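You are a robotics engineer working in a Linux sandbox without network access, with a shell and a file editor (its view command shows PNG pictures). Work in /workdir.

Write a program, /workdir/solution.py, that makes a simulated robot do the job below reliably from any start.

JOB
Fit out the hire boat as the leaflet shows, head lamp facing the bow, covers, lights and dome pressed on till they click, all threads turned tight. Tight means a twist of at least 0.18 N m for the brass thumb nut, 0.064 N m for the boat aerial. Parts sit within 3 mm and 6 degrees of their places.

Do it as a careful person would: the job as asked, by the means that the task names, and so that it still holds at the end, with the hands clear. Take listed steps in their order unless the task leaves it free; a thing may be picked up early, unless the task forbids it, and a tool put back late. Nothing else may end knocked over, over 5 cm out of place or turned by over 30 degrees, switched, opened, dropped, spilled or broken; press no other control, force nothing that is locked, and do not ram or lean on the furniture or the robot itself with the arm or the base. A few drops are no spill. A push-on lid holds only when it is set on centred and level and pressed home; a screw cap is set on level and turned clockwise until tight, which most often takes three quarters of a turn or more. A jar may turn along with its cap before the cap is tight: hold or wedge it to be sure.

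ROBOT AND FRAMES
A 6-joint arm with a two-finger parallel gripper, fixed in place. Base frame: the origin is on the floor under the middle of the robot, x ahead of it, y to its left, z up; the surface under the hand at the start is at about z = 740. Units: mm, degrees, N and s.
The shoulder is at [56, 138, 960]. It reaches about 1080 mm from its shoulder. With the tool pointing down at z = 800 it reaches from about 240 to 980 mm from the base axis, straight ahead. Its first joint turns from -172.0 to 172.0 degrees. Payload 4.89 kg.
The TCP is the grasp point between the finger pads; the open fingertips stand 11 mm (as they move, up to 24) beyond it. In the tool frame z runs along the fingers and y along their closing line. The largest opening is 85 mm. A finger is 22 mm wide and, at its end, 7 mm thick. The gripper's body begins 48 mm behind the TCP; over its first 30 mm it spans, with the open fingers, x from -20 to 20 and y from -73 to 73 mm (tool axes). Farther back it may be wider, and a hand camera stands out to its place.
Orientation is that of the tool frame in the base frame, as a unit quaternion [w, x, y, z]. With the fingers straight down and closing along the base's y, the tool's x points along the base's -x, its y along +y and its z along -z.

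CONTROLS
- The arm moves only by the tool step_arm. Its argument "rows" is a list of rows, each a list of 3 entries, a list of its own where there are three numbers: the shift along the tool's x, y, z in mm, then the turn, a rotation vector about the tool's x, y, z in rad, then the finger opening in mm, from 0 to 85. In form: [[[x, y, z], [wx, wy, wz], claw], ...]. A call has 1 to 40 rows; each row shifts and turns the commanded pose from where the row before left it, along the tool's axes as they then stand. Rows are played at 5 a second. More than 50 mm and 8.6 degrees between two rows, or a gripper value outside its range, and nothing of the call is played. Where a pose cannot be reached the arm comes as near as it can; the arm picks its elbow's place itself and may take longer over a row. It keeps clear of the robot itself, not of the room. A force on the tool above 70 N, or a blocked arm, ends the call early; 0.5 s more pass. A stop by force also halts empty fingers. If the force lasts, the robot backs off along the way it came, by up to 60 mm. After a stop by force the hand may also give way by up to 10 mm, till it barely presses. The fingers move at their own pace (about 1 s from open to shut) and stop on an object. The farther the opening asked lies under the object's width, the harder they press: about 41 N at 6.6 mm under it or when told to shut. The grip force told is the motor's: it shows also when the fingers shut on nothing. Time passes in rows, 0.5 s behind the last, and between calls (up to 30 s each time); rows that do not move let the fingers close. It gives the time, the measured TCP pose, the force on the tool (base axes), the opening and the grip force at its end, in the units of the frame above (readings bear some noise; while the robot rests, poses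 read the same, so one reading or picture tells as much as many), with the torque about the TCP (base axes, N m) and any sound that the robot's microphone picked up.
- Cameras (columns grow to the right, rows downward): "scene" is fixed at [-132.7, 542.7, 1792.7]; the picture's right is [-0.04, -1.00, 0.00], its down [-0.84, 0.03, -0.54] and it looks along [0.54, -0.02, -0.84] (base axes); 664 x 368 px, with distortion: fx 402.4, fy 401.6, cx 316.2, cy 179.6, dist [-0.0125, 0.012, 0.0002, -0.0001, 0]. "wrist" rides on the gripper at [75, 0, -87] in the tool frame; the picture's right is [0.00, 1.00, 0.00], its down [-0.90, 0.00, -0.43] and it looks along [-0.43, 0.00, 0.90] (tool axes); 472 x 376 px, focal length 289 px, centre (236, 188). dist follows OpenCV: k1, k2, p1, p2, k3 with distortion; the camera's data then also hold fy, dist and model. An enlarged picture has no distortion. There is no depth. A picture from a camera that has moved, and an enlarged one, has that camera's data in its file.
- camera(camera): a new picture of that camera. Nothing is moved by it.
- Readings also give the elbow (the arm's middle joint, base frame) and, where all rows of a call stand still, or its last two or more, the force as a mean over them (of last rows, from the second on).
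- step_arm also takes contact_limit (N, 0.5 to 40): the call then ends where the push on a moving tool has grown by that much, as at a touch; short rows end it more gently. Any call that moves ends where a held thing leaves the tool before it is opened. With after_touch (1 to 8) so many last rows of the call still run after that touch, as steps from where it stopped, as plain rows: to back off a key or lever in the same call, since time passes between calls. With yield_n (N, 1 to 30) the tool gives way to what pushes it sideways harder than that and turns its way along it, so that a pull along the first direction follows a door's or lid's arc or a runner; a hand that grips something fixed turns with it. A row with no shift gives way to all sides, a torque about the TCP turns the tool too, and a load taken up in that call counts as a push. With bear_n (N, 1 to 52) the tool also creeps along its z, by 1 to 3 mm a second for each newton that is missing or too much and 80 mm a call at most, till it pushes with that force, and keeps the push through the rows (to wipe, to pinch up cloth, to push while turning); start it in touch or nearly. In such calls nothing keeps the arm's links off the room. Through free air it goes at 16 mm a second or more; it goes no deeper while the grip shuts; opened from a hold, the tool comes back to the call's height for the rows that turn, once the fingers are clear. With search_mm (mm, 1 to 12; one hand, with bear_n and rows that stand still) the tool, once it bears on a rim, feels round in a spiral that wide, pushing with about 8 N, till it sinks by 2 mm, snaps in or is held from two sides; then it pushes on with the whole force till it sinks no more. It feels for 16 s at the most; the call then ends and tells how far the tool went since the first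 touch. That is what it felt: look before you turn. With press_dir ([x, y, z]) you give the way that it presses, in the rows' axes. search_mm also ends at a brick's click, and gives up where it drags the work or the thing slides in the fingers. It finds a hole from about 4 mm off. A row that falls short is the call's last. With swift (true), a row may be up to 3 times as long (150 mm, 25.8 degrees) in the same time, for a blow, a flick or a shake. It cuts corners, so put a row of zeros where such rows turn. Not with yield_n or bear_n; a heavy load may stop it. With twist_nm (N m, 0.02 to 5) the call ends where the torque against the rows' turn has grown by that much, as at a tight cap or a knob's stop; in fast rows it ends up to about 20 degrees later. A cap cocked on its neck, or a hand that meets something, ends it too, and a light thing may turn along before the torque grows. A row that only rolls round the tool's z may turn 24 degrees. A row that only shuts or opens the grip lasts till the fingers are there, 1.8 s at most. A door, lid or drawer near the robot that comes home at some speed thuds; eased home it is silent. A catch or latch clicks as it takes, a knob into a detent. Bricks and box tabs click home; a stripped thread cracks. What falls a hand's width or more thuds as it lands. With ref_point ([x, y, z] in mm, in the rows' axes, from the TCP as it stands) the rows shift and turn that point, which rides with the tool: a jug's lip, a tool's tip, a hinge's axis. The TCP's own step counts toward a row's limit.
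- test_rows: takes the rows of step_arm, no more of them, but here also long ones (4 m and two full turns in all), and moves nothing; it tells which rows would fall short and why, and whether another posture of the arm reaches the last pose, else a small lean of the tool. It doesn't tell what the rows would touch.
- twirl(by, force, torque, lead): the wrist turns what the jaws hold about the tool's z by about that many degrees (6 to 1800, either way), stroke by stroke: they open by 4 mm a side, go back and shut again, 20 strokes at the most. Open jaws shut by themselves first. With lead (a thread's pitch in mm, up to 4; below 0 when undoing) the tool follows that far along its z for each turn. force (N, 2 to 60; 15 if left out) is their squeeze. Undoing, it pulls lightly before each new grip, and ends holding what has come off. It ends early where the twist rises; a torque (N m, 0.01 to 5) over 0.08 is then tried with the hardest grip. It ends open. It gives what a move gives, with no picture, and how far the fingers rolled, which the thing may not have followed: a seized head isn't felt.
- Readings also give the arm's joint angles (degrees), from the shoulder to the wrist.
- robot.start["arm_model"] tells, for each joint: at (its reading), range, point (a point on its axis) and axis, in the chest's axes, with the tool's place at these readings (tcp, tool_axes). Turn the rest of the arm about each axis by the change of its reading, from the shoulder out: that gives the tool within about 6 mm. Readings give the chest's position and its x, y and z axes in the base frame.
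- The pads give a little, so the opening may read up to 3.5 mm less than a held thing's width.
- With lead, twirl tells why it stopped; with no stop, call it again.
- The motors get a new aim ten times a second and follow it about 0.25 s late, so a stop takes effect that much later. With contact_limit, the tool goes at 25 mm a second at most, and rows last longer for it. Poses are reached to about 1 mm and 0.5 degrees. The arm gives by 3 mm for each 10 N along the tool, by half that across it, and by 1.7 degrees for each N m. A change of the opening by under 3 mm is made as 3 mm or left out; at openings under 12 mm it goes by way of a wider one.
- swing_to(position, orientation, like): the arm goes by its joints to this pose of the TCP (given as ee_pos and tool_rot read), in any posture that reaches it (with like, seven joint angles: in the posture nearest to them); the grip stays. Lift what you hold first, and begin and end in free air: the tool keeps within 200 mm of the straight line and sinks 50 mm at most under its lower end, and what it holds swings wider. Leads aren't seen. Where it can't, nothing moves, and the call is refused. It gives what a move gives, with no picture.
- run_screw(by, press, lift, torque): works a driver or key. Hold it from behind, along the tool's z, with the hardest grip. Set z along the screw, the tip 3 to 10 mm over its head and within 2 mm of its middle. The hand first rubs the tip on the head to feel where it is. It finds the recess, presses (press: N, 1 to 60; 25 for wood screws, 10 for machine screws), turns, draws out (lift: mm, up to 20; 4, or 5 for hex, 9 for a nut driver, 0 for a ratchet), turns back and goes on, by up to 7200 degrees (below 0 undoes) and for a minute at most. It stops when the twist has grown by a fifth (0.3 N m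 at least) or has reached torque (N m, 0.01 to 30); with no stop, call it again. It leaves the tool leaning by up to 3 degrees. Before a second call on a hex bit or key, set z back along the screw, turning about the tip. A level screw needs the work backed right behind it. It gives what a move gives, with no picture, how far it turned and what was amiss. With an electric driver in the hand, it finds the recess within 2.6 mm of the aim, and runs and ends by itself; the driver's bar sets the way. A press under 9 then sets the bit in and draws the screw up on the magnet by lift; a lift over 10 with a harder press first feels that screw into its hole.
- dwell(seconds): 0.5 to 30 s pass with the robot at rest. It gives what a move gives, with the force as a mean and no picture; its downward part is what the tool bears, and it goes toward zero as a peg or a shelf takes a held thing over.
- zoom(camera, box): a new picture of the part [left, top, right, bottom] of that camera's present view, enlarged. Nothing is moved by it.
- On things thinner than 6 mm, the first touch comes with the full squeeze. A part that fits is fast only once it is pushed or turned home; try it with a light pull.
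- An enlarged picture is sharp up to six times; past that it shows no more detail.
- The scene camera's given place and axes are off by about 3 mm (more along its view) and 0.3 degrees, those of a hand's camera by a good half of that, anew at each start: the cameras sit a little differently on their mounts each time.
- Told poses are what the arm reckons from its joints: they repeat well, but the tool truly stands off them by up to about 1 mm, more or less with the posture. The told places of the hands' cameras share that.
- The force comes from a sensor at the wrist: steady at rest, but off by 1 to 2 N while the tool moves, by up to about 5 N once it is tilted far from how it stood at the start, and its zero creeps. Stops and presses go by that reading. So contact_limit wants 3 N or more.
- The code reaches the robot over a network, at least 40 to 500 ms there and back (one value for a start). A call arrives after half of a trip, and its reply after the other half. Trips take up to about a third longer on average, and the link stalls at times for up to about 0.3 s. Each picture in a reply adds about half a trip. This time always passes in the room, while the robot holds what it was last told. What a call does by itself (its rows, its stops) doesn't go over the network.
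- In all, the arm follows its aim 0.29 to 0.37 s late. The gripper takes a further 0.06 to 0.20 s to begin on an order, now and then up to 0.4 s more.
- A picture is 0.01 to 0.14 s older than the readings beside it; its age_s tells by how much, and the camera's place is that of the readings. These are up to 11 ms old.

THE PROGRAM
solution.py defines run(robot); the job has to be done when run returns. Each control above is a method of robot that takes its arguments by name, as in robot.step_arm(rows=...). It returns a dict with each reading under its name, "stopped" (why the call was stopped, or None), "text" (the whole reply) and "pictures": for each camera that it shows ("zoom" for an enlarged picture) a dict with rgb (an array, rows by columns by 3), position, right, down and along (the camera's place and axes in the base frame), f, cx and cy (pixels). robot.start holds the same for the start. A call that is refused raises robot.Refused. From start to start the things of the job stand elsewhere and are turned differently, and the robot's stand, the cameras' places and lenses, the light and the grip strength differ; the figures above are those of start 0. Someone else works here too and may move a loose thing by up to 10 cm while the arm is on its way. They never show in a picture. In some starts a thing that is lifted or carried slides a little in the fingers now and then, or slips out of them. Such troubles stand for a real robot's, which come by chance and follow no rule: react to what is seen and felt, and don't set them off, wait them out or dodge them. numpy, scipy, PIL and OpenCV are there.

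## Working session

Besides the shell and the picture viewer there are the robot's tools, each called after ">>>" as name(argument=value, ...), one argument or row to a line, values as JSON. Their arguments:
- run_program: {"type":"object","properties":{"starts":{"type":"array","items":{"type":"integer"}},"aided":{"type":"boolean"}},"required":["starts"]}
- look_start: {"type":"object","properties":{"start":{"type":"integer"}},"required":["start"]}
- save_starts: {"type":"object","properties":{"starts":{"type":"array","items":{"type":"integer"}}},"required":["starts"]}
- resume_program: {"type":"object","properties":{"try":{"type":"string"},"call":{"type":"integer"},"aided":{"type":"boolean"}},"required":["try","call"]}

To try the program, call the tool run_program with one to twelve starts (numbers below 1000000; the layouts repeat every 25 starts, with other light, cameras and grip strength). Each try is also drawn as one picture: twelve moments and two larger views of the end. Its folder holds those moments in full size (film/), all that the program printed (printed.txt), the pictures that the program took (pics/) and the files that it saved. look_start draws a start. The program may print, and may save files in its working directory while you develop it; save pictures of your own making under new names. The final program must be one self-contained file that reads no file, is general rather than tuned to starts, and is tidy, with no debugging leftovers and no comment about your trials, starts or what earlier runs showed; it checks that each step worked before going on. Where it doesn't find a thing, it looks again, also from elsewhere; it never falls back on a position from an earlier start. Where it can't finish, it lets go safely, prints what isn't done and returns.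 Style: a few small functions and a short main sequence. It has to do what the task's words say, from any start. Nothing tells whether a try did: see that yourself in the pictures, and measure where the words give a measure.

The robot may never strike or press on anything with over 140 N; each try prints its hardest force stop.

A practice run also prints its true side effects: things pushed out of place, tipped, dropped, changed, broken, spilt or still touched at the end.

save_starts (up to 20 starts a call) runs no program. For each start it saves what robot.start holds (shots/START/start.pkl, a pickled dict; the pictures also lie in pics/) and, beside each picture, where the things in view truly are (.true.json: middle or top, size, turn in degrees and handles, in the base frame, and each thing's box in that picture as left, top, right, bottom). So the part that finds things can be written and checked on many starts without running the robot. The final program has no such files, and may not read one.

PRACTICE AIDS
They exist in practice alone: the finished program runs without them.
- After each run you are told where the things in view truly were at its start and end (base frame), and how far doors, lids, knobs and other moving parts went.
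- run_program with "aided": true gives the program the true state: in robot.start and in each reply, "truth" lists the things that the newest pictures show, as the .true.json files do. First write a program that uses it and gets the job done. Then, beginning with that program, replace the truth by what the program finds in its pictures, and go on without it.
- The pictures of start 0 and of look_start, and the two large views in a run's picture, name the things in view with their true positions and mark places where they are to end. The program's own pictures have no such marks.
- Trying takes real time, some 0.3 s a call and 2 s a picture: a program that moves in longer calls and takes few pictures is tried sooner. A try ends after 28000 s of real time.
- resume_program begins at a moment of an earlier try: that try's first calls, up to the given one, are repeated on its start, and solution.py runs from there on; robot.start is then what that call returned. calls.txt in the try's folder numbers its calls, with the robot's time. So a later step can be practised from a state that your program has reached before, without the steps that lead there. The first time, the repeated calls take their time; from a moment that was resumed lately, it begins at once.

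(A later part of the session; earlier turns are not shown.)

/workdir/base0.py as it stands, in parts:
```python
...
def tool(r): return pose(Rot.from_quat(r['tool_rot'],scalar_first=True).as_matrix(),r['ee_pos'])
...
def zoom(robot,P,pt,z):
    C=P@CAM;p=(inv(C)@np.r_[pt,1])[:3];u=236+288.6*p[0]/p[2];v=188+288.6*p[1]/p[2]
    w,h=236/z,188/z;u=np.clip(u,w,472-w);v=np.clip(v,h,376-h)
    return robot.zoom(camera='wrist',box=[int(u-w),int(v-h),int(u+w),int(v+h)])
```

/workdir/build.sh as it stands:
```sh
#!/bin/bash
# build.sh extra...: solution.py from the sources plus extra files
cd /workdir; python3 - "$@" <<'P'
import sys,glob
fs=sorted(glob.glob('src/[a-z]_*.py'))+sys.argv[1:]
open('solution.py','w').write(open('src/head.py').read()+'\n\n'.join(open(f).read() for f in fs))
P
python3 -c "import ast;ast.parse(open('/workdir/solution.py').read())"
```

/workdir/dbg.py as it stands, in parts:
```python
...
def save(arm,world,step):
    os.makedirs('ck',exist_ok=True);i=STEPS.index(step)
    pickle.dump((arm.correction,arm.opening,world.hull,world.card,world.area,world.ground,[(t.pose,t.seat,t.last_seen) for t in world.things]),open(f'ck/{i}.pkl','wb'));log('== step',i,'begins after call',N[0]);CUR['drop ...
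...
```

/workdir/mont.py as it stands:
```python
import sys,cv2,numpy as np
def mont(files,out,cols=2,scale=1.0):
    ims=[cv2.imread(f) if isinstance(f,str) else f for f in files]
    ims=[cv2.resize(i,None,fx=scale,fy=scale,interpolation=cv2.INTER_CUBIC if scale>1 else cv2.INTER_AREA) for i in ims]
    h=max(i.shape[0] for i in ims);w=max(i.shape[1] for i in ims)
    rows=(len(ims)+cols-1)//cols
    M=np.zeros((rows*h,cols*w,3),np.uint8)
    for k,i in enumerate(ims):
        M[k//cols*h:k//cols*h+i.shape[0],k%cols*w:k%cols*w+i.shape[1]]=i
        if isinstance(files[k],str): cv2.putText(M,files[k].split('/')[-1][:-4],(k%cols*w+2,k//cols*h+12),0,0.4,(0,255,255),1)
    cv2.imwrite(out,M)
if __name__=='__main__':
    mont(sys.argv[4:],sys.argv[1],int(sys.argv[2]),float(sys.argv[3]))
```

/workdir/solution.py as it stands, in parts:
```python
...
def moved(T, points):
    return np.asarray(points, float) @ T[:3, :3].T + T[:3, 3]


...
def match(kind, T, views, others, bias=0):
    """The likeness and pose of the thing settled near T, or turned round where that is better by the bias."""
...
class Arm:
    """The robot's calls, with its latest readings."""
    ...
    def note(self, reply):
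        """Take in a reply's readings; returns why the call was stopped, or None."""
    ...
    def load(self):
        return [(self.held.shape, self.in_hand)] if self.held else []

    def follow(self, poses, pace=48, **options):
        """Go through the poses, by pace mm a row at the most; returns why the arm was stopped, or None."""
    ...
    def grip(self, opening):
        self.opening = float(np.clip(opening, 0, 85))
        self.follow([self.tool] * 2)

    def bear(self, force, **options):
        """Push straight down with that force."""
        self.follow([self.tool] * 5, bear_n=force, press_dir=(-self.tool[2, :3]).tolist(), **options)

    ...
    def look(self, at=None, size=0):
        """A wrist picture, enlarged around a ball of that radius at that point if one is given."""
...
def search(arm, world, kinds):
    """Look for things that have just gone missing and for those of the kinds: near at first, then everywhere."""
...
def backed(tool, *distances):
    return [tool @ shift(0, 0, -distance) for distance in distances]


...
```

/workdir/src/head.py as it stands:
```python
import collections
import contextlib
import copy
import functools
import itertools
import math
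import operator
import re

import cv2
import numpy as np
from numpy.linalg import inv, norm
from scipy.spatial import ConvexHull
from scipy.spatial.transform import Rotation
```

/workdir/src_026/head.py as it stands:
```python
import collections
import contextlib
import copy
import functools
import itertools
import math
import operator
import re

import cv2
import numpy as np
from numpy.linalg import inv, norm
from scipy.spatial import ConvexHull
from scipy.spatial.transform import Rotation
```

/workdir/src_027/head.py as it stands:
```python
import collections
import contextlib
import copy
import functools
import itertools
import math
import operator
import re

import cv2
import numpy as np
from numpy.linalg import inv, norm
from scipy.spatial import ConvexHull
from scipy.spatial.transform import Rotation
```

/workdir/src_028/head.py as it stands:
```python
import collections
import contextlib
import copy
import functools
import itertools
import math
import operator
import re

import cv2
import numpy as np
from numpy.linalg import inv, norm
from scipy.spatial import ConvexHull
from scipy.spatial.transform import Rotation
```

```bash
cd /workdir; ls runs/028_start193 runs/028_start193/film; ls runs/028_start193/pics | tail -30; tail -62 runs/028_start193/calls.txt | cut -c1-200; cat y19.py
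```

```text
runs/028_start193:
calls.txt
film
film.png
pics
printed.txt
solution.py

runs/028_start193/film:
00_0s.png
01_28s.png
02_88s.png
03_135s.png
04_172s.png
05_224s.png
06_295s.png
07_367s.png
08_464s.png
09_662s.png
10_851s.png
11_1081s.png
544_zoom.json
544_zoom.png
545_wrist.json
545_wrist.png
548_zoom.json
548_zoom.png
549_wrist.json
549_wrist.png
553_zoom.json
553_zoom.png
554_wrist.json
554_wrist.png
570_zoom.json
570_zoom.png
573_wrist.json
573_wrist.png
576_wrist.json
576_wrist.png
577_zoom.json
577_zoom.png
584_zoom.json
584_zoom.png
587_zoom.json
587_zoom.png
588_wrist.json
588_wrist.png
591_zoom.json
591_zoom.png
592_wrist.json
592_wrist.png
502 773.0 s dwell
503 773.0 s zoom
504 773.1 s camera
505 774.3 s step_arm
506 775.4 s dwell
507 775.4 s zoom
508 775.5 s camera
509 776.5 s step_arm
510 777.5 s dwell
511 777.6 s zoom
512 777.7 s camera
513 778.6 s step_arm
514 780.7 s step_arm
515 782.2 s step_arm
516 783.2 s step_arm
517 850.6 s twirl
518 915.5 s twirl
519 951.3 s twirl
520 964.2 s twirl
521 965.5 s step_arm
522 966.8 s step_arm
523 968.0 s step_arm
524 969.0 s dwell
525 969.0 s zoom
526 970.9 s step_arm
527 971.9 s dwell
528 972.0 s camera
529 975.8 s step_arm
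530 976.9 s dwell
531 976.9 s camera
532 977.1 s zoom
533 978.7 s step_arm
534 980.6 s step_arm
535 981.5 s step_arm
536 983.2 s step_arm
537 985.3 s step_arm
538 986.4 s dwell
539 986.5 s zoom
540 994.0 s step_arm
541 995.0 s dwell
542 995.0 s zoom
543 995.2 s camera
544 996.3 s step_arm
545 997.4 s dwell
546 997.4 s zoom
547 997.5 s camera
548 998.5 s step_arm
549 1000.6 s step_arm
550 1001.9 s step_arm
551 1002.8 s step_arm
552 1060.0 s twirl
553 1062.2 s twirl
554 1064.4 s twirl
555 1066.6 s twirl
556 1068.8 s twirl
557 1071.0 s twirl
558 1073.2 s twirl
559 1075.4 s twirl
560 1077.1 s step_arm
561 1078.4 s step_arm
562 1079.5 s step_arm
563 1080.7 s step_arm
# y19.py run t0 t1 : montage of the program's pictures between two robot times
from y17 import *
run=sys.argv[1];t0,t1=map(float,sys.argv[2:4]);P=pics(run)
calls={int(l.split()[0]):l.split() for l in open(f'runs/{run}/calls.txt') if l[0].isdigit()}
ims=[]
for n,f in P.items():
    if t0<=float(calls[n][1])<=t1:
        im=cv2.resize(cv2.imread(f),(283,226));cv2.putText(im,f'{n} {calls[n][1]}s',(3,14),0,.5,(0,255,255),1);ims.append(im)
ims=ims[:30];print(len(ims));ims+=[ims[0]*0]*(-len(ims)%5)
cv2.imwrite('tmp/a.png',np.vstack([np.hstack(ims[k:k+5]) for k in range(0,len(ims),5)]))
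```

```bash
cd /workdir; ls runs/028_start194/pics | grep png | tail -24; tail -75 runs/028_start194/calls.txt | cut -c1-200 | paste - - -; cat runs/028_start194/printed.txt
```

```text
708_zoom.png
709_wrist.png
712_zoom.png
713_wrist.png
723_zoom.png
726_wrist.png
730_wrist.png
731_zoom.png
738_zoom.png
741_zoom.png
749_zoom.png
752_zoom.png
755_zoom.png
760_zoom.png
763_wrist.png
766_wrist.png
767_zoom.png
774_zoom.png
778_zoom.png
779_wrist.png
782_zoom.png
783_wrist.png
786_zoom.png
787_wrist.png
690 1642.1 s step_arm	691 1644.7 s step_arm	692 1646.3 s step_arm
693 1647.8 s step_arm	694 1649.1 s step_arm	695 1650.6 s step_arm
696 1651.8 s dwell	697 1652.0 s zoom	698 1657.2 s step_arm
699 1658.4 s dwell	700 1658.6 s zoom	701 1663.8 s step_arm
702 1665.0 s dwell	703 1665.2 s zoom	704 1674.4 s step_arm
705 1676.1 s step_arm	706 1677.3 s dwell	707 1677.5 s zoom
708 1683.1 s step_arm	709 1684.3 s dwell	710 1684.5 s camera
711 1689.3 s step_arm	712 1690.5 s dwell	713 1690.7 s camera
714 1691.1 s zoom	715 1692.7 s step_arm	716 1695.4 s step_arm
717 1696.5 s step_arm	718 1698.4 s step_arm	719 1700.5 s step_arm
720 1701.7 s dwell	721 1701.8 s zoom	722 1711.3 s step_arm
723 1712.5 s step_arm	724 1713.7 s dwell	725 1713.9 s zoom
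726 1714.2 s camera	727 1715.7 s step_arm	728 1716.8 s dwell
729 1717.1 s zoom	730 1717.4 s camera	731 1718.6 s step_arm
732 1719.8 s dwell	733 1720.0 s zoom	734 1720.3 s camera
735 1721.5 s step_arm	736 1723.3 s step_arm	737 1725.2 s step_arm
738 1727.1 s step_arm	739 1729.0 s step_arm	740 1730.8 s step_arm
741 1732.5 s step_arm	742 1734.0 s step_arm	743 1735.3 s step_arm
744 1737.2 s step_arm	745 1738.6 s step_arm	746 1741.1 s step_arm
747 1743.0 s step_arm	748 1744.9 s step_arm	749 1746.8 s step_arm
750 1748.7 s step_arm	751 1750.6 s step_arm	752 1752.0 s step_arm
753 1753.3 s step_arm	754 1754.6 s step_arm	755 1756.1 s step_arm
756 1758.6 s step_arm	757 1760.5 s step_arm	758 1762.4 s step_arm
759 1764.2 s step_arm	760 1766.1 s step_arm	761 1768.0 s step_arm
762 1769.5 s step_arm	763 1770.8 s step_arm	764 1772.5 s step_arm
green light: no click was heard
Stopped: no click was heard. Not done: green light, red light, dome.
```

```bash
cd /workdir; python3 y19.py 028_start194 1684 1775; cp tmp/a.png tmp/b.png; python3 - <<'P'
from PIL import Image
import glob
d='runs/028_start194/'
fs=[d+'pics/'+f for f in ['774_zoom.png','778_zoom.png','779_wrist.png','786_zoom.png','787_wrist.png']]+[sorted(glob.glob(d+'film/*.png'))[-1]]
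ims=[Image.open(f).convert('RGB') for f in fs]
W=600;H=478
M=Image.new('RGB',(3*W,2*H))
for i,m in enumerate(ims): M.paste(m.resize((W,H)),((i%3)*W,(i//3)*H))
M.save('tmp/a.png')
P
```

```text
10
```

View /workdir/tmp/a.png

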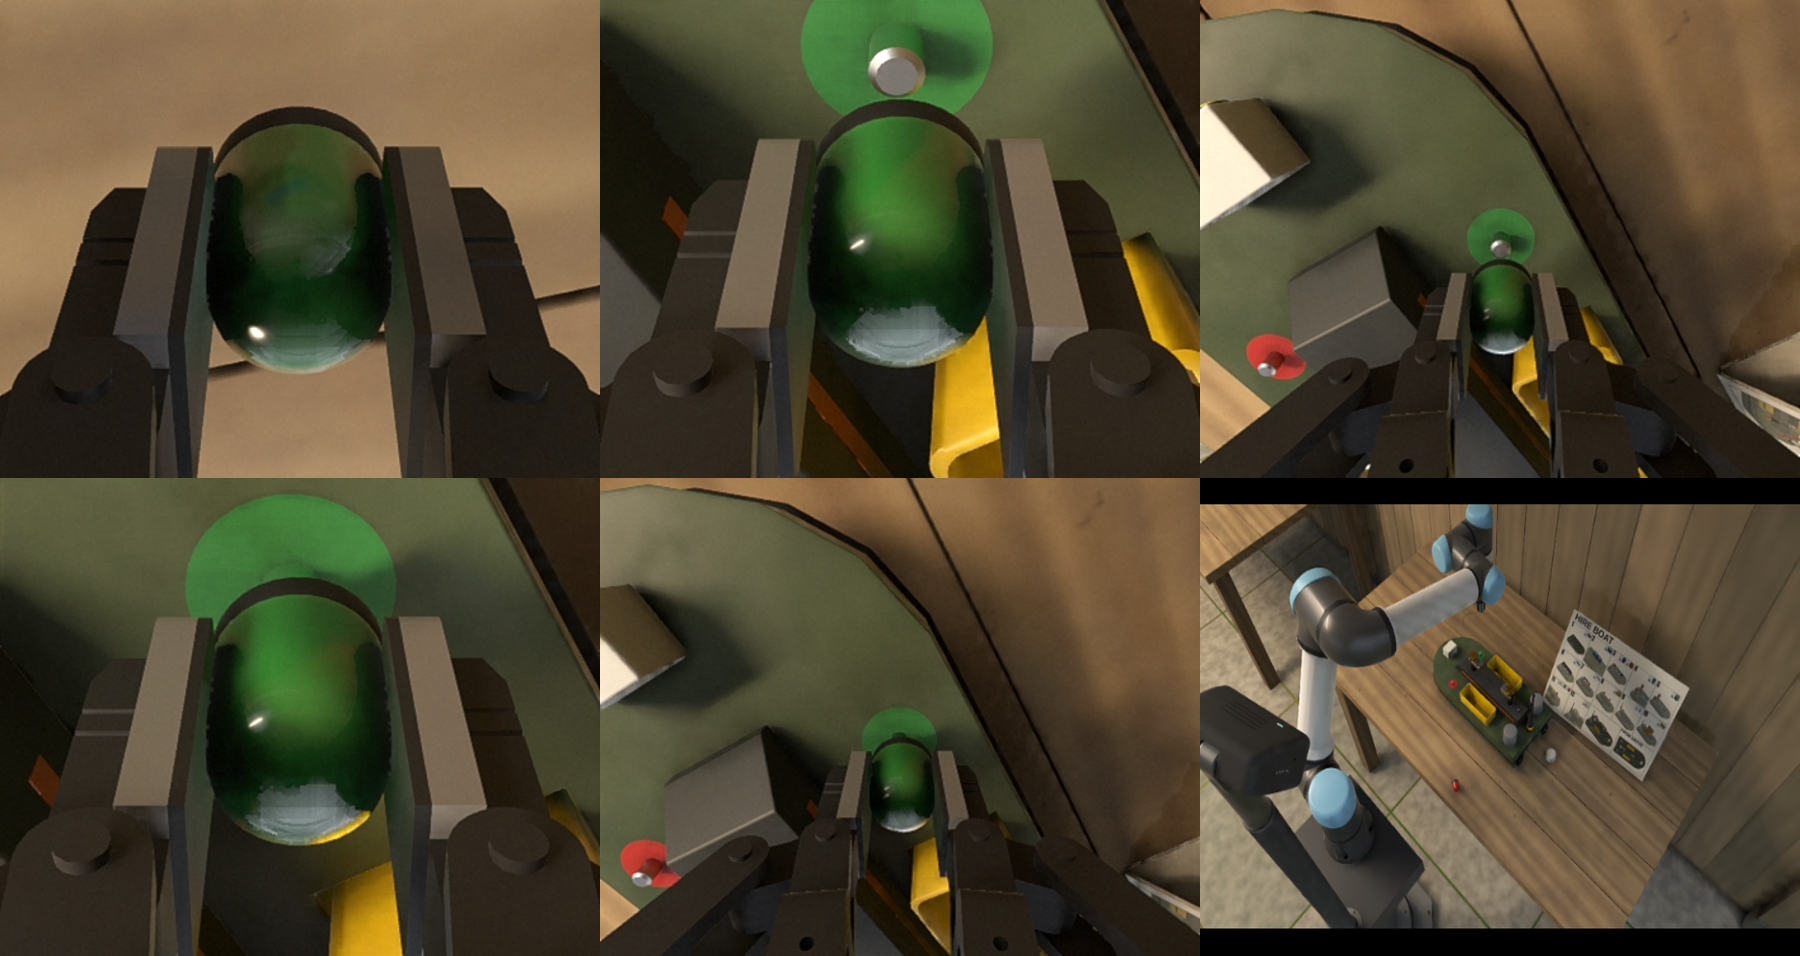

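```bash
cd /workdir; cp solution.py final_028.py; cat > probe.py <<'P'
def run(robot):
    STD=('tool_rot','joint','elbow','chest')
    def show(tag,r): print('==',tag,'|'.join(l for l in r['text'].split('\n') if l.strip() and not l.startswith(STD)))
    show('start',robot.start)
    class Spy:
        start=robot.start;Refused=robot.Refused
        def __getattr__(s,n):
            def f(**k):
                r=getattr(robot,n)(**k)
                if n not in('camera','zoom','dwell'): show(n+str({a:b for a,b in k.items() if a not in('rows','press_dir')}),r)
                return r
            return f
    arm=Arm(Spy())
    def pic(): arm.look(moved(arm.tool,(0,0,20)),35)
    pic()
    if arm.tool[2,3]>890:
        arm.opening=37
        arm.note(arm.robot.twirl(by=1080, force=20, torque=0.27, lead=0.8));pic()
        arm.follow(backed(arm.tool,25));arm.look(moved(arm.tool,(0,0,45)),35)
        arm.follow(backed(arm.tool,55));arm.look(moved(arm.tool,(0,0,100)),35)
    else:
        arm.opening=0
        for f in (16,24,32,1): arm.bear(f);pic()
        arm.grip(31);pic()
        arm.follow(backed(arm.tool,25),pace=10);arm.look(moved(arm.tool,(0,0,45)),35)
P
./build.sh probe.py; python3 - <<'P'
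import json
for f in ['028_start194/pics/787_wrist','028_start194/pics/783_wrist','028_start193/pics/592_wrist','028_start193/pics/588_wrist','028_start193/pics/554_wrist']:
    print(f,json.load(open('/workdir/runs/'+f+'.json')))
P
```

```text
028_start194/pics/787_wrist {'position': [769.1, 129.3, 962.9], 'right': [0.8628, -0.5055, 0.0052], 'down': [-0.4602, -0.781, 0.4222], 'along': [-0.2094, -0.3667, -0.9064], 'f': 288.6, 'cx': 236.0, 'cy': 188.0, 'age_s': 0.027}
028_start194/pics/783_wrist {'position': [770.3, 129.8, 961.1], 'right': [0.8584, -0.5131, 0.0029], 'down': [-0.4643, -0.7743, 0.4298], 'along': [-0.2183, -0.3703, -0.9029], 'f': 288.6, 'cx': 236.0, 'cy': 188.0, 'age_s': 0.038}
028_start193/pics/592_wrist {'position': [396.7, 405.4, 1045.5], 'right': [-0.696, 0.7181, -0.005], 'down': [0.6465, 0.6296, 0.4308], 'along': [0.3124, 0.2966, -0.9024], 'f': 288.6, 'cx': 236.0, 'cy': 188.0, 'age_s': 0.04}
028_start193/pics/588_wrist {'position': [398.1, 403.4, 1059.7], 'right': [-0.6961, 0.7179, 0.0058], 'down': [0.6503, 0.6271, 0.4288], 'along': [0.3043, 0.3023, -0.9034], 'f': 288.6, 'cx': 236.0, 'cy': 188.0, 'age_s': 0.032}
028_start193/pics/554_wrist {'position': [503.5, 299.3, 1039.6], 'right': [-0.4911, 0.8711, -0.0075], 'down': [0.7869, 0.4473, 0.4251], 'along': [0.3736, 0.2028, -0.9051], 'f': 288.6, 'cx': 236.0, 'cy': 188.0, 'age_s': 0.04}
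```

>>> resume_program(
  try="028_start193",
  call=552,
)

```text
start 193: the program ran to its end; ended at 1070 s after 12 calls; force stops 0; side effects: none; picture: runs/029_start193/film.png
truly, at the start (base frame, mm): hire boat hull middle [532.0, 376.0, 827.0], turned -46.0 degrees; boat power pack middle [923.0, 164.0, 763.0], turned -38.0 degrees; boat power pack middle [779.0, 32.0, 763.0], turned -140.0 degrees; radio receiver middle [778.0, 246.0, 760.0], turned 35.0 degrees; speed controller middle [895.0, 242.0, 760.0], turned -51.0 degrees; drive motor middle [153.0, 741.0, 764.0], turned -47.0 degrees; drive motor middle [449.0, 756.0, 764.0], turned -122.0 degrees; bait hopper middle [322.0, 576.0, 767.0], turned 23.0 degrees; bait hopper middle [287.0, 812.0, 767.0], turned -61.0 degrees; boat cowl middle [309.0, 348.0, 761.0], turned -44.0 degrees; boat handle middle [474.0, 135.0, 761.0], turned 144.0 degrees; motor cover middle [102.0, 631.0, 760.0], turned 16.0 degrees; motor cover middle [124.0, 510.0, 760.0], turned 138.0 degrees; brass thumb nut middle [765.0, 138.0, 748.0], turned 91.0 degrees; brass thumb nut middle [625.0, 51.0, 748.0], turned -3.0 degrees; red side light middle [768.0, 396.0, 751.0], turned -2.0 degrees
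truly, at the end (base frame, mm): hire boat hull middle [529.0, 375.0, 827.0], turned -46.0 degrees; bait hopper middle [322.0, 576.0, 767.0], turned 23.0 degrees; bait hopper middle [287.0, 812.0, 767.0], turned -61.0 degrees; boat cowl middle [513.0, 392.0, 846.0], turned -46.0 degrees; boat handle middle [509.0, 397.0, 879.0], turned -46.0 degrees; motor cover middle [454.0, 550.0, 845.0], turned 59.0 degrees; motor cover middle [357.0, 455.0, 845.0], turned 123.0 degrees; brass thumb nut middle [449.0, 458.0, 913.0], turned -150.0 degrees; brass thumb nut middle [568.0, 336.0, 908.0], turned -107.0 degrees; red side light middle [768.0, 396.0, 751.0], turned -2.0 degrees; green side light middle [878.0, 38.0, 751.0], turned 115.0 degrees; head lamp middle [673.0, -60.0, 755.0], turned -113.0 degrees; boat aerial middle [219.0, 620.0, 818.0], turned -11.0 degrees; positioning dome middle [793.0, -125.0, 751.0], turned 61.0 degrees
== start clock: 1060.0|ee_pos: [451.2, 456.4, 945.1]|contact_force: [0.3, -0.5, -0.5]|mean force: [0.39, -0.28, -0.29]|torque: [0.08, 0.05, -0.01]|gripper_width: 0.0|gripper_force: 37.2|fingers rolled: 700.0|strokes: 5|stopped: the grip shut on nothing
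== twirl{'by': 1080, 'force': 20, 'torque': 0.27, 'lead': 0.8} clock: 1063.4|ee_pos: [451.2, 456.4, 945.1]|contact_force: [0.2, -0.4, -0.5]|mean force: [0.42, -0.35, -0.48]|torque: [0.06, 0.02, 0.0]|gripper_width: 0.0|gripper_force: 37.4|fingers rolled: 0.0|strokes: 0|stopped: the jaws are shut, and hold nothing
== step_arm{} clock: 1066.1|ee_pos: [450.7, 456.3, 969.5]|contact_force: [1.5, -0.1, -1.0]|torque: [0.03, 0.19, -0.01]|gripper_width: 36.9|gripper_force: 0.1
== step_arm{} clock: 1068.5|ee_pos: [451.4, 457.6, 1024.7]|contact_force: [1.1, -0.4, -0.6]|torque: [0.08, 0.16, -0.02]|gripper_width: 36.9|gripper_force: 0.0
```

>>> resume_program(
  try="028_start194",
  call=736,
)

```text
start 194: the program ran to its end; ended at 1745 s after 21 calls; force stops 0; side effects: none; picture: runs/030_start194/film.png
truly, at the start (base frame, mm): hire boat hull middle [655.0, -24.0, 827.0], turned 89.0 degrees; boat power pack middle [681.0, -405.0, 763.0], turned 65.0 degrees; boat power pack middle [579.0, -308.0, 763.0], turned 144.0 degrees; radio receiver middle [424.0, -461.0, 760.0], turned 119.0 degrees; speed controller middle [632.0, -617.0, 760.0], turned 81.0 degrees; drive motor middle [488.0, 517.0, 764.0], turned 179.0 degrees; drive motor middle [538.0, 410.0, 764.0], turned 126.0 degrees; bait hopper middle [663.0, 268.0, 767.0], turned -26.0 degrees; bait hopper middle [701.0, 446.0, 767.0], turned 99.0 degrees; boat cowl middle [456.0, 58.0, 761.0], turned -80.0 degrees; boat handle middle [441.0, -276.0, 761.0], turned -88.0 degrees; motor cover middle [395.0, 475.0, 760.0], turned 139.0 degrees; brass thumb nut middle [765.0, -597.0, 748.0], turned 86.0 degrees; brass thumb nut middle [448.0, -141.0, 748.0], turned -157.0 degrees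; red side light middle [387.0, -135.0, 751.0], turned -120.0 degrees; green side light middle [530.0, -442.0, 751.0], turned -34.0 degrees
truly, at the end (base frame, mm): hire boat hull middle [656.0, -24.0, 827.0], turned 89.0 degrees; bait hopper middle [724.0, -57.0, 827.0], turned -91.0 degrees; bait hopper middle [587.0, -53.0, 827.0], turned -91.0 degrees; boat cowl middle [657.0, -49.0, 846.0], turned 89.0 degrees; boat handle middle [657.0, -54.0, 879.0], turned 89.0 degrees; motor cover middle [720.0, -204.0, 845.0], turned 140.0 degrees; motor cover middle [584.0, -201.0, 845.0], turned 93.0 degrees; brass thumb nut middle [654.0, -139.0, 908.0], turned -141.0 degrees; brass thumb nut middle [658.0, 31.0, 908.0], turned -51.0 degrees; red side light middle [387.0, -135.0, 751.0], turned -120.0 degrees; green side light middle [741.0, 81.0, 837.0], turned -41.0 degrees; head lamp middle [660.0, 154.0, 840.0], turned 89.0 degrees; boat aerial middle [652.0, -232.0, 903.0], turned -26.0 degrees; positioning dome middle [678.0, -314.0, 751.0], turned -163.0 degrees
== start clock: 1723.3|ee_pos: [732.3, 64.8, 865.6]|contact_force: [0.3, 0.9, 1.0]|torque: [-0.08, 0.04, 0.0]|gripper_width: 22.8|gripper_force: 46.5|stopped in row 6: the force on the tool changed by as much as was asked; the commanded pose now lies on the row's line, as far along as the tool got
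== step_arm{'bear_n': 16} clock: 1727.0|ee_pos: [732.4, 64.7, 865.7]|contact_force: [-3.1, 1.0, 14.9]|mean force: [-2.9, 0.98, 14.11]|torque: [-0.06, 0.22, 0.0]|gripper_width: 22.8|gripper_force: 46.9
== step_arm{'bear_n': 24} clock: 1730.4|ee_pos: [732.5, 64.7, 865.4]|contact_force: [-5.3, 1.4, 25.4]|mean force: [-4.8, 1.16, 22.78]|torque: [-0.08, 0.34, 0.01]|gripper_width: 22.8|gripper_force: 46.6
== step_arm{'bear_n': 32} clock: 1733.8|ee_pos: [732.6, 65.1, 864.2]|contact_force: [-6.6, 1.4, 30.6]|mean force: [-6.21, 1.49, 29.45]|torque: [0.03, 0.37, 0.0]|gripper_width: 22.8|gripper_force: 46.9
== step_arm{'bear_n': 1} clock: 1737.1|ee_pos: [732.6, 65.2, 864.1]|contact_force: [0.2, 0.2, 0.7]|mean force: [-1.16, 0.76, 6.62]|torque: [-0.03, 0.03, 0.0]|gripper_width: 22.8|gripper_force: 46.7
== step_arm{} clock: 1740.3|ee_pos: [732.7, 65.1, 864.1]|contact_force: [0.4, 0.6, -0.1]|mean force: [0.24, 0.64, 0.03]|torque: [-0.08, 0.04, 0.0]|gripper_width: 31.2|gripper_force: 0.1
== step_arm{} clock: 1743.3|ee_pos: [732.4, 65.3, 888.8]|contact_force: [0.7, 0.1, -0.7]|torque: [-0.01, 0.11, -0.02]|gripper_width: 31.2|gripper_force: 0.0
```

```bash
cd /workdir; ls runs/029_start193/pics runs/030_start194/pics | grep png; python3 - <<'P'
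from PIL import Image
import glob
fs=['runs/028_start193/pics/584_zoom.png','runs/028_start193/pics/591_zoom.png']+sorted(glob.glob('runs/029_start193/pics/*zoom.png'))
fs+=sorted(glob.glob('runs/030_start194/pics/*zoom.png'))[:]
fs=fs[:3]+fs[4:6]+fs[6:13]
ims=[Image.open(f).convert('RGB') for f in fs]
W=450;H=358
M=Image.new('RGB',(4*W,3*H))
for i,m in enumerate(ims): M.paste(m.resize((W,H)),((i%4)*W,(i//4)*H))
M.save('tmp/a.png');print(fs)
P
```

```text
600_wrist.png
602_zoom.png
605_zoom.png
608_zoom.png
611_zoom.png
791_wrist.png
793_zoom.png
796_zoom.png
799_zoom.png
802_zoom.png
805_zoom.png
808_zoom.png
811_zoom.png
['runs/028_start193/pics/584_zoom.png', 'runs/028_start193/pics/591_zoom.png', 'runs/029_start193/pics/602_zoom.png', 'runs/029_start193/pics/608_zoom.png', 'runs/029_start193/pics/611_zoom.png', 'runs/030_start194/pics/793_zoom.png', 'runs/030_start194/pics/796_zoom.png', 'runs/030_start194/pics/799_zoom.png', 'runs/030_start194/pics/802_zoom.png', 'runs/030_start194/pics/805_zoom.png', 'runs/030_start194/pics/808_zoom.png', 'runs/030_start194/pics/811_zoom.png']
```

View /workdir/tmp/a.png

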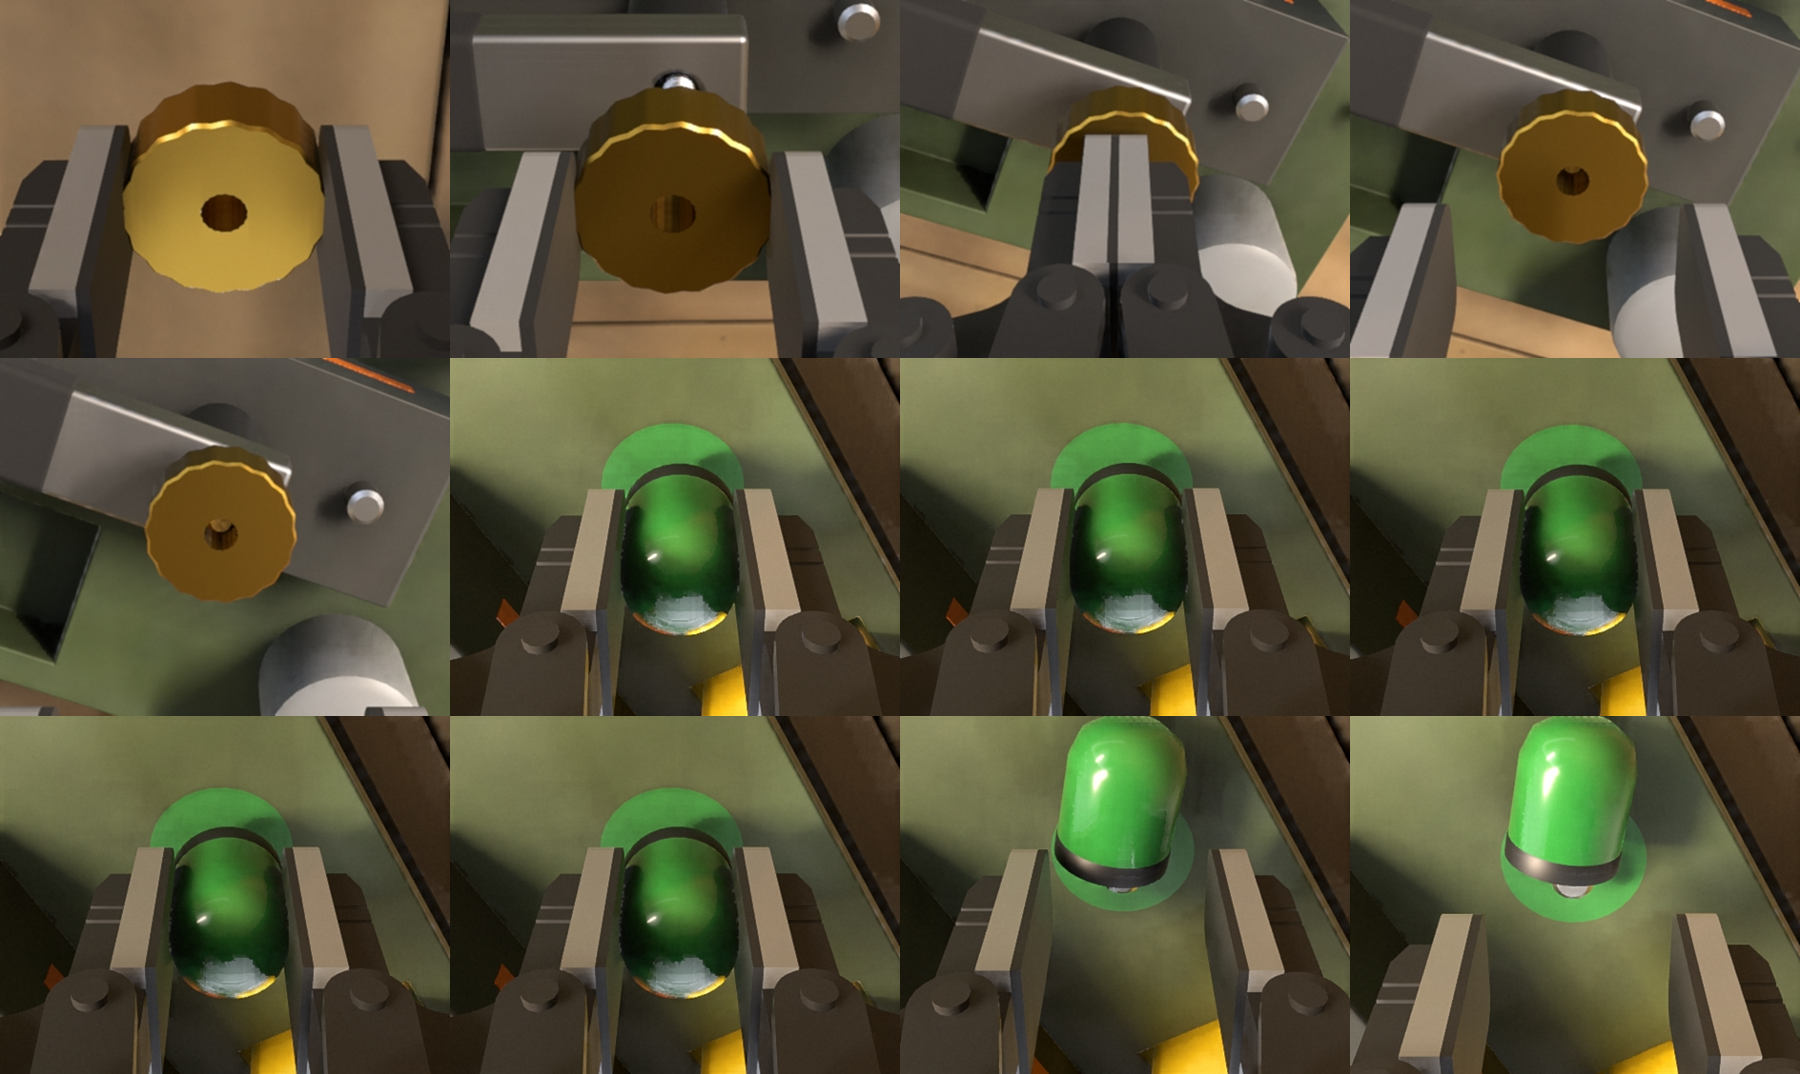

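```bash
cd /workdir; cp final_028.py solution.py; python3 - <<'P'
import glob,re,collections,numpy as np
S=collections.defaultdict(list)
for f in sorted(glob.glob('runs/02[4-7]_start*/log.txt')+glob.glob('runs/01[6-9]_start*/log.txt')):
    kind=None;cur=None
    for l in open(f):
        m=re.match(r'\[\s*(\d+)\]\s+([a-z ]+?) (up|top|x|y) at \[',l)
        if m: kind=m[2];cur=None
        if kind in('green light','red light','dome','head lamp','motor cover','thumb nut','aerial') and 'dz=' in l:
            dz=float(re.search(r'dz=(\S+)',l)[1])
            o=re.search(r'\{.*?\}',l)[0]
            if cur is None and 'contact_limit' in o and dz<30:
                cur=[f.split('/')[1],dz,[]];S[kind].append(cur)
            elif cur is not None and 'bear_n' in o:
                b=re.search(r"bear_n': (\d+)",o)[1]
                if b!='1': cur[2].append(b+('s' if 'search' in o else '')+('C' if re.search('click|snap',l.split('|')[-1]) else '')+f':{dz:.0f}')
for k,v in S.items():
    a=np.array([x[1] for x in v]);print(k,len(v),np.percentile(a,[0,5,25,50,75,95,100]).round(1))
    print('   ',collections.Counter(' '.join(s.split(':')[0] for s in x[2]) for x in v).most_common())
    if 'light' in k or k=='dome':
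        for x in v:
            if len(x[2])>3 or any('s' in s for s in x[2]): print('      ',x)
P
cat y17.py; cat lib.py | head -60
```

```text
motor cover 127 [0.8 2.1 2.6 4.  6.2 7.7 8.7]
    [('16 24C', 34), ('16C', 24), ('10 10s 16 24C', 11), ('10 16 24C', 11), ('10s 16 24C', 7), ('10 10s 16C', 7), ('10 10s 16 24 32C', 7), ('16 24 32C', 6), ('10 16C', 6), ('10 16 24 32C', 4), ('10s 16 24 32C', 3), ('10s 16C', 3), ('10 10sC', 2), ('10', 1), ('10C', 1)]
thumb nut 118 [6.2 6.5 6.8 7.1 7.5 7.9 8.6]
    [('', 107), ('10s', 11)]
aerial 64 [-2.1  1.   2.7  4.1 10.3 13.6 14.2]
    [('', 45), ('10s', 13), ('10s 10s 10s', 5), ('10s 10s', 1)]
head lamp 61 [ 0.2  1.   1.3  1.8  2.5 12.2 12.5]
    [('16C', 24), ('16 24C', 19), ('16 24 32C', 7), ('10s 16 24C', 4), ('10s 16C', 4), ('10s 16 24 32C', 2), ('10s 10s 10s 10s 10s 10s', 1)]
red light 60 [ 5.2  5.6  7.   8.7  9.6 11.1 11.8]
    [('16 24C', 23), ('16C', 11), ('10s 16 24C', 10), ('10s 16 24 32C', 9), ('16 24 32C', 3), ('10s 16 24 32 30C', 2), ('10sC', 1), ('10s 16C', 1)]
       ['016_start25', 10.3, ['10s:6', '16:5', '24C:1']]
       ['016_start30', 9.6, ['10s:6', '16:5', '24:4', '32:0', '30C:23']]
       ['017_start51', 9.6, ['10s:7', '16:6', '24:5', '32C:1']]
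       ['017_start53', 11.6, ['10s:7', '16:7', '24:6', '32C:1']]
       ['017_start54', 9.1, ['10s:6', '16:5', '24C:0']]
       ['017_start58', 11.1, ['10s:6', '16:6', '24C:1']]
       ['018_start82', 10.6, ['10s:6', '16:5', '24C:0']]
       ['019_start102', 11.2, ['10s:7', '16:6', '24:5', '32C:0']]
       ['019_start105', 10.0, ['10s:7', '16:7', '24:6', '32:3', '30C:24']]
       ['019_start106', 9.1, ['10s:5', '16:4', '24C:-1']]
       ['019_start107', 11.1, ['10s:7', '16:6', '24:6', '32C:-0']]
       ['019_start111', 9.2, ['10s:5', '16:4', '24C:-0']]
       ['019_start83', 10.5, ['10sC:2']]
       ['026_start123', 9.5, ['10s:6', '16:6', '24C:1']]
       ['026_start37', 9.3, ['10s:6', '16:5', '24C:1']]
       ['026_start38', 9.5, ['10s:6', '16:6', '24:4', '32C:-1']]
       ['026_start40', 10.5, ['10s:5', '16C:1']]
       ['026_start45', 9.7, ['10s:6', '16:6', '24:5', '32C:-3']]
       ['026_start70', 9.6, ['10s:7', '16:6', '24:5', '32C:-1']]
       ['027_start126', 9.7, ['10s:6', '16:5', '24C:-0']]
       ['027_start129', 10.7, ['10s:7', '16:6', '24:6', '32C:-0']]
       ['027_start132', 11.8, ['10s:7', '16:6', '24C:1']]
       ['027_start135', 9.4, ['10s:6', '16:6', '24:5', '32C:-2']]
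dome 57 [ 2.2  2.6  8.   8.6  9.3 10.6 15.7]
    [('16 24 32 30 42C', 8), ('10s 16 24 32 30 42C', 8), ('16 24C', 7), ('16 24 32C', 7), ('10s 16 24C', 7), ('10s 16 24 32C', 7), ('16C', 7), ('16 24 32 30C', 3), ('10s 16 24 32 30C', 2), ('10s 10s', 1)]
       ['016_start28', 8.5, ['16:2', '24:2', '32:-1', '30:19', '42C:18']]
       ['016_start30', 15.7, ['10s:12', '10s:11']]
       ['016_start31', 8.4, ['16:2', '24:2', '32:-1', '30:20', '42C:19']]
       ['017_start51', 4.5, ['16:4', '24:-0', '32:-2', '30C:12']]
       ['017_start53', 10.6, ['10s:3', '16:2', '24C:2']]
       ['017_start54', 9.4, ['10s:3', '16:2', '24C:1']]
       ['017_start56', 9.3, ['10s:3', '16:3', '24:3', '32:0', '30:20', '42C:19']]
       ['017_start58', 9.4, ['10s:2', '16:1', '24C:1']]
       ['017_start59', 9.7, ['10s:3', '16:2', '24:2', '32C:-0']]
       ['018_start75', 9.0, ['10s:3', '16:3', '24:3', '32:0', '30:20', '42C:19']]
       ['018_start78', 9.5, ['10s:3', '16:2', '24:2', '32:-1', '30:19', '42C:18']]
       ['018_start81', 8.2, ['16:2', '24:2', '32:1', '30:19', '42C:17']]
       ['018_start82', 10.8, ['10s:3', '16:2', '24:2', '32:0', '30:19', '42C:18']]
       ['018_start84', 2.6, ['16:2', '24:2', '32:1', '30C:19']]
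       ['019_start101', 9.5, ['10s:3', '16:3', '24:3', '32C:-1']]
       ['019_start102', 9.2, ['10s:3', '16:2', '24C:2']]
       ['019_start103', 9.1, ['10s:2', '16:2', '24:2', '32:-3', '30:19', '42C:18']]
       ['019_start105', 9.2, ['10s:3', '16:3', '24C:2']]
       ['019_start106', 9.4, ['10s:3', '16:2', '24C:1']]
       ['019_start107', 9.0, ['10s:3', '16:2', '24:2', '32:-2', '30C:18']]
       ['019_start75', 9.4, ['10s:3', '16:3', '24:3', '32:-1', '30:19', '42C:18']]
       ['019_start79', 9.1, ['10s:3', '16:3', '24:2', '32:-1', '30:20', '42C:19']]
       ['019_start85', 9.1, ['10s:2', '16:2', '24:2', '32C:-2']]
       ['026_start40', 2.6, ['16:2', '24:2', '32:-0', '30:21', '42C:20']]
       ['026_start42', 9.2, ['10s:2', '16:2', '24:2', '32C:-2']]
       ['026_start45', 8.2, ['16:1', '24:1', '32:-2', '30C:18']]
       ['026_start46', 10.4, ['10s:3', '16:3', '24:3', '32C:-0']]
       ['027_start125', 2.8, ['16:3', '24:2', '32:-1', '30:21', '42C:20']]
       ['027_start127', 9.3, ['10s:3', '16:2', '24:2', '32:-0', '30C:18']]
       ['027_start128', 10.4, ['10s:2', '16:2', '24:2', '32C:-0']]
       ['027_start131', 10.2, ['10s:2', '16:2', '24C:1']]
       ['027_start132', 10.6, ['10s:3', '16:3', '24:2', '32:1', '30:20', '42C:19']]
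       ['027_start133', 9.2, ['10s:3', '16:2', '24:2', '32C:1']]
       ['027_start134', 8.6, ['16:2', '24:2', '32:-3', '30:20', '42C:19']]
       ['027_start135', 8.6, ['16:2', '24:2', '32:-1', '30:19', '42C:18']]
       ['027_start136', 8.5, ['16:8', '24:8', '32:8', '30:17', '42C:16']]
green light 60 [ 3.9  4.9  6.6  9.  10.1 10.9 11.2]
    [('16 24C', 20), ('10s 16 24C', 14), ('10s 16C', 11), ('16C', 10), ('10s 16 24 32C', 3), ('10s 16 24 32 30C', 1), ('16 24 32C', 1)]
       ['016_start26', 11.0, ['10s:6', '16C:2']]
       ['016_start30', 9.6, ['10s:5', '16:5', '24:4', '32C:-1']]
       ['016_start31', 11.2, ['10s:6', '16C:1']]
       ['017_start51', 10.7, ['10s:6', '16:6', '24C:1']]
       ['017_start53', 10.6, ['10s:6', '16:6', '24C:1']]
       ['017_start54', 9.5, ['10s:5', '16C:0']]
       ['017_start56', 9.2, ['10s:5', '16:5', '24:5', '32:5', '30C:22']]
       ['017_start60', 10.4, ['10s:6', '16:6', '24:5', '32C:0']]
       ['018_start75', 9.0, ['10s:6', '16:5', '24C:0']]
       ['018_start76', 10.5, ['10s:6', '16:5', '24C:1']]
       ['018_start77', 9.8, ['10s:5', '16:4', '24C:0']]
       ['018_start78', 10.4, ['10s:6', '16C:1']]
       ['018_start78', 10.9, ['10s:6', '16C:1']]
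       ['018_start86', 11.1, ['10s:6', '16:5', '24C:2']]
       ['019_start103', 9.5, ['10s:6', '16:5', '24C:1']]
       ['019_start106', 10.0, ['10s:6', '16:4', '24C:0']]
       ['019_start107', 9.1, ['10s:4', '16:2', '24C:-2']]
       ['019_start111', 10.1, ['10s:6', '16:5', '24C:0']]
       ['019_start75', 10.5, ['10s:6', '16:5', '24C:1']]
       ['019_start83', 9.9, ['10s:7', '16:6', '24C:1']]
       ['026_start173', 9.5, ['10s:6', '16:6', '24C:1']]
       ['026_start37', 10.8, ['10s:5', '16C:1']]
       ['026_start40', 10.1, ['10s:6', '16C:1']]
       ['026_start42', 10.1, ['10s:5', '16C:1']]
       ['026_start47', 10.3, ['10s:6', '16:5', '24C:1']]
       ['027_start126', 10.3, ['10s:5', '16C:1']]
       ['027_start127', 9.5, ['10s:4', '16C:0']]
       ['027_start135', 9.2, ['10s:6', '16C:1']]
       ['027_start136', 9.2, ['10s:6', '16:6', '24:4', '32C:-1']]
from lib import *
def pics(run):
    calls=[l.split() for l in open(f'runs/{run}/calls.txt') if l[0].isdigit()]
    cam=[int(c[0]) for c in calls if c[-1] in('camera','zoom')]
    fs=[f for f in sorted(glob.glob(f'runs/{run}/pics/*.png'),key=lambda f:int(f.split('/')[-1].split('_')[0])) if '/000_' not in f]
    assert len(fs)==len(cam),(len(fs),len(cam));return dict(zip(cam,fs))
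if __name__=='__main__':
  for run in sys.argv[1:]:
    P=pics(run);out=[];t0=time.time()
    for f in sorted(glob.glob(f'runs/{run}/ck/p*.pkl'),key=lambda f:int(f.split('/p')[-1][:-4])):
        n=int(f.split('/p')[-1][:-4])
        if n not in P or 'wrist' not in P[n]: continue
        w,corr=ck(run,f'p{n}');v=View(loadpic(P[n]),corr,30)
        if norm(v.project(w.hull[:3,3])-v.centre)>70: continue
        res=[]
        for off in np.vstack([ring(0,0,r,0,1+r//3) for r in (0,14,34)]):
            st=shift(*off)@level(w.hull,BENCH+DECK);T=settle(BOAT,st,[v],w.bodies([BOAT],st),(12,8,5,3))
            res.append((norm(between(w.hull,T)[:2]),support(HULL_TOP,T,v,w.bodies([BOAT],T)),np.concatenate([borne(HULL_TOP, T, v, w.bodies([BOAT], T), 250), *[borne(t.kind.shape, T @ t.seat, v, w.bodies([t], T), 40, PLAY) for t in w.mounted()]]).mean()))
        r=np.array(res);g=r[:,0]<2.5;b=r[:,0]>5
        out.append(f'{len(w.mounted())}:'+'/'.join('%d-%d'%(100*r[g,k].max(initial=0),100*r[b,k].max(initial=0)) for k in (1,2)))
    print(run,' '.join(out),'t',round(time.time()-t0))
# offline access to the sources
import os;os.environ["OMP_NUM_THREADS"]=os.environ["OPENBLAS_NUM_THREADS"]="1"
import glob,pickle,json,time,sys
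for _f in ['/workdir/src/head.py']+sorted(glob.glob('/workdir/src/[a-z]_*.py')): exec(compile(open(_f).read(),_f,'exec'))
from mont import mont
np.set_printoptions(precision=2,suppress=True,linewidth=170)
def survey(s): return pickle.load(open(glob.glob(f'/workdir/runs/00[78]_start{s}/views.pkl')[0],'rb'))
def start(s): return pickle.load(open(f'/workdir/shots/{s}/start.pkl','rb'))
def truth(s): return json.load(open(f'/workdir/shots/{s}/pics/000_scene.true.json'))['things']
def loadpic(f):
    d=json.load(open(f[:-4]+'.json'));d={k:(np.array(v) if isinstance(v,list) else v) for k,v in d.items()}
    d['rgb']=cv2.imread(f)[...,::-1].copy();return d
def bgr(v,sc=1): return cv2.resize(np.ascontiguousarray(v.rgb[...,::-1]).astype(np.uint8),None,fx=sc,fy=sc,interpolation=cv2.INTER_CUBIC)
def draw(im,v,shape,T,sc=1,col=(255,255,0),others=()):
    u=v.edges(shape,T,others,2000)[1]
    for a in ((u+.5)*sc-.5).round().astype(int):
        if 0<=a[0]<im.shape[1] and 0<=a[1]<im.shape[0]: im[a[1],a[0]]=col
    return im
def world_of(s,upto=0):
    w=World();w.hull,w.card,w.area,P=pickle.load(open(f'/workdir/tmp/det{s}.pkl','rb'))
    w.ground+=[moved(T,sh.corners)[:,:2] for sh,T in((HULL,w.hull),(LEAFLET,w.card))]
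    for i,(t,T) in enumerate(zip(w.things,P)):
        if T is not None: w.ground.append(moved(T,t.shape.corners)[:,:2])
        if i<upto: t.seat=shift(*STEPS[i].seat)
        else: t.pose=T
    return w
def why(w,tool,opening,ignore=()):
    q=joints_for(tool)
    if q is None: return 'reach'
    f,wr,tool=arm_frames(q);names={id(k.bulk):k.name for k in globals().values() if isinstance(k,Kind)};names.update({id(HULL):'hull',id(LEAFLET):'leaflet',id(WALL):'wall',id(STAND):'stand'})
    B=[(f'hand{i}',Shape([so.corners],spacing=5),tool) for i,so in enumerate(hand(round(opening)).solids)]+[('wrist',WRIST,wr),('fore',FOREARM,f)]
    r=[(moved(T,sh.corners)[:,2].min()-BENCH,n,'bench') for n,sh,T in B]+[(gap(sh,T,*b),n,names[id(b[0])]) for n,sh,T in B for b in w.bodies(ignore)]
    return ' '.join(f'{n}-{m}:{d:.1f}' for d,n,m in sorted(r)[:3])
def ck(run,i):
    w=World();corr,op,w.hull,w.card,w.area,w.ground,P=pickle.load(open(f'/workdir/runs/{run}/ck/{i}.pkl','rb'))[:7]
    for t,p in zip(w.things,P): t.pose,t.seat,t.last_seen=p
    return w,corr
def dat(run,n):
    d=pickle.load(open(glob.glob(f'/workdir/runs/{run}/dat/{n:04d}_*.pkl')[0],'rb'));return (View(d[0],d[1]),*d[2:])
def drops(pat='014_*'):
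    for f in sorted(glob.glob(f'/workdir/runs/{pat}/drop/*.pkl')):
        d=pickle.load(open(f,'rb'));d['id']=f.split('/')[-3].split('start')[1]+'/'+f[-8:-4];yield d
def views_of(d,k): return [View(p,c,round(d['width'])) for p,c in d[k]]
def crop(v,c,r,n=200):
    u=v.project(c);k=r*v.focal/norm(c-v.eye);s=n/2/k
    return cv2.warpAffine(bgr(v),np.array([[s,0,n/2-s*u[0]],[0,s,n/2-s*u[1]]]),(n,n),flags=cv2.INTER_CUBIC)
KINDS={k.name:k for k in list(globals().values()) if isinstance(k,Kind)}
```

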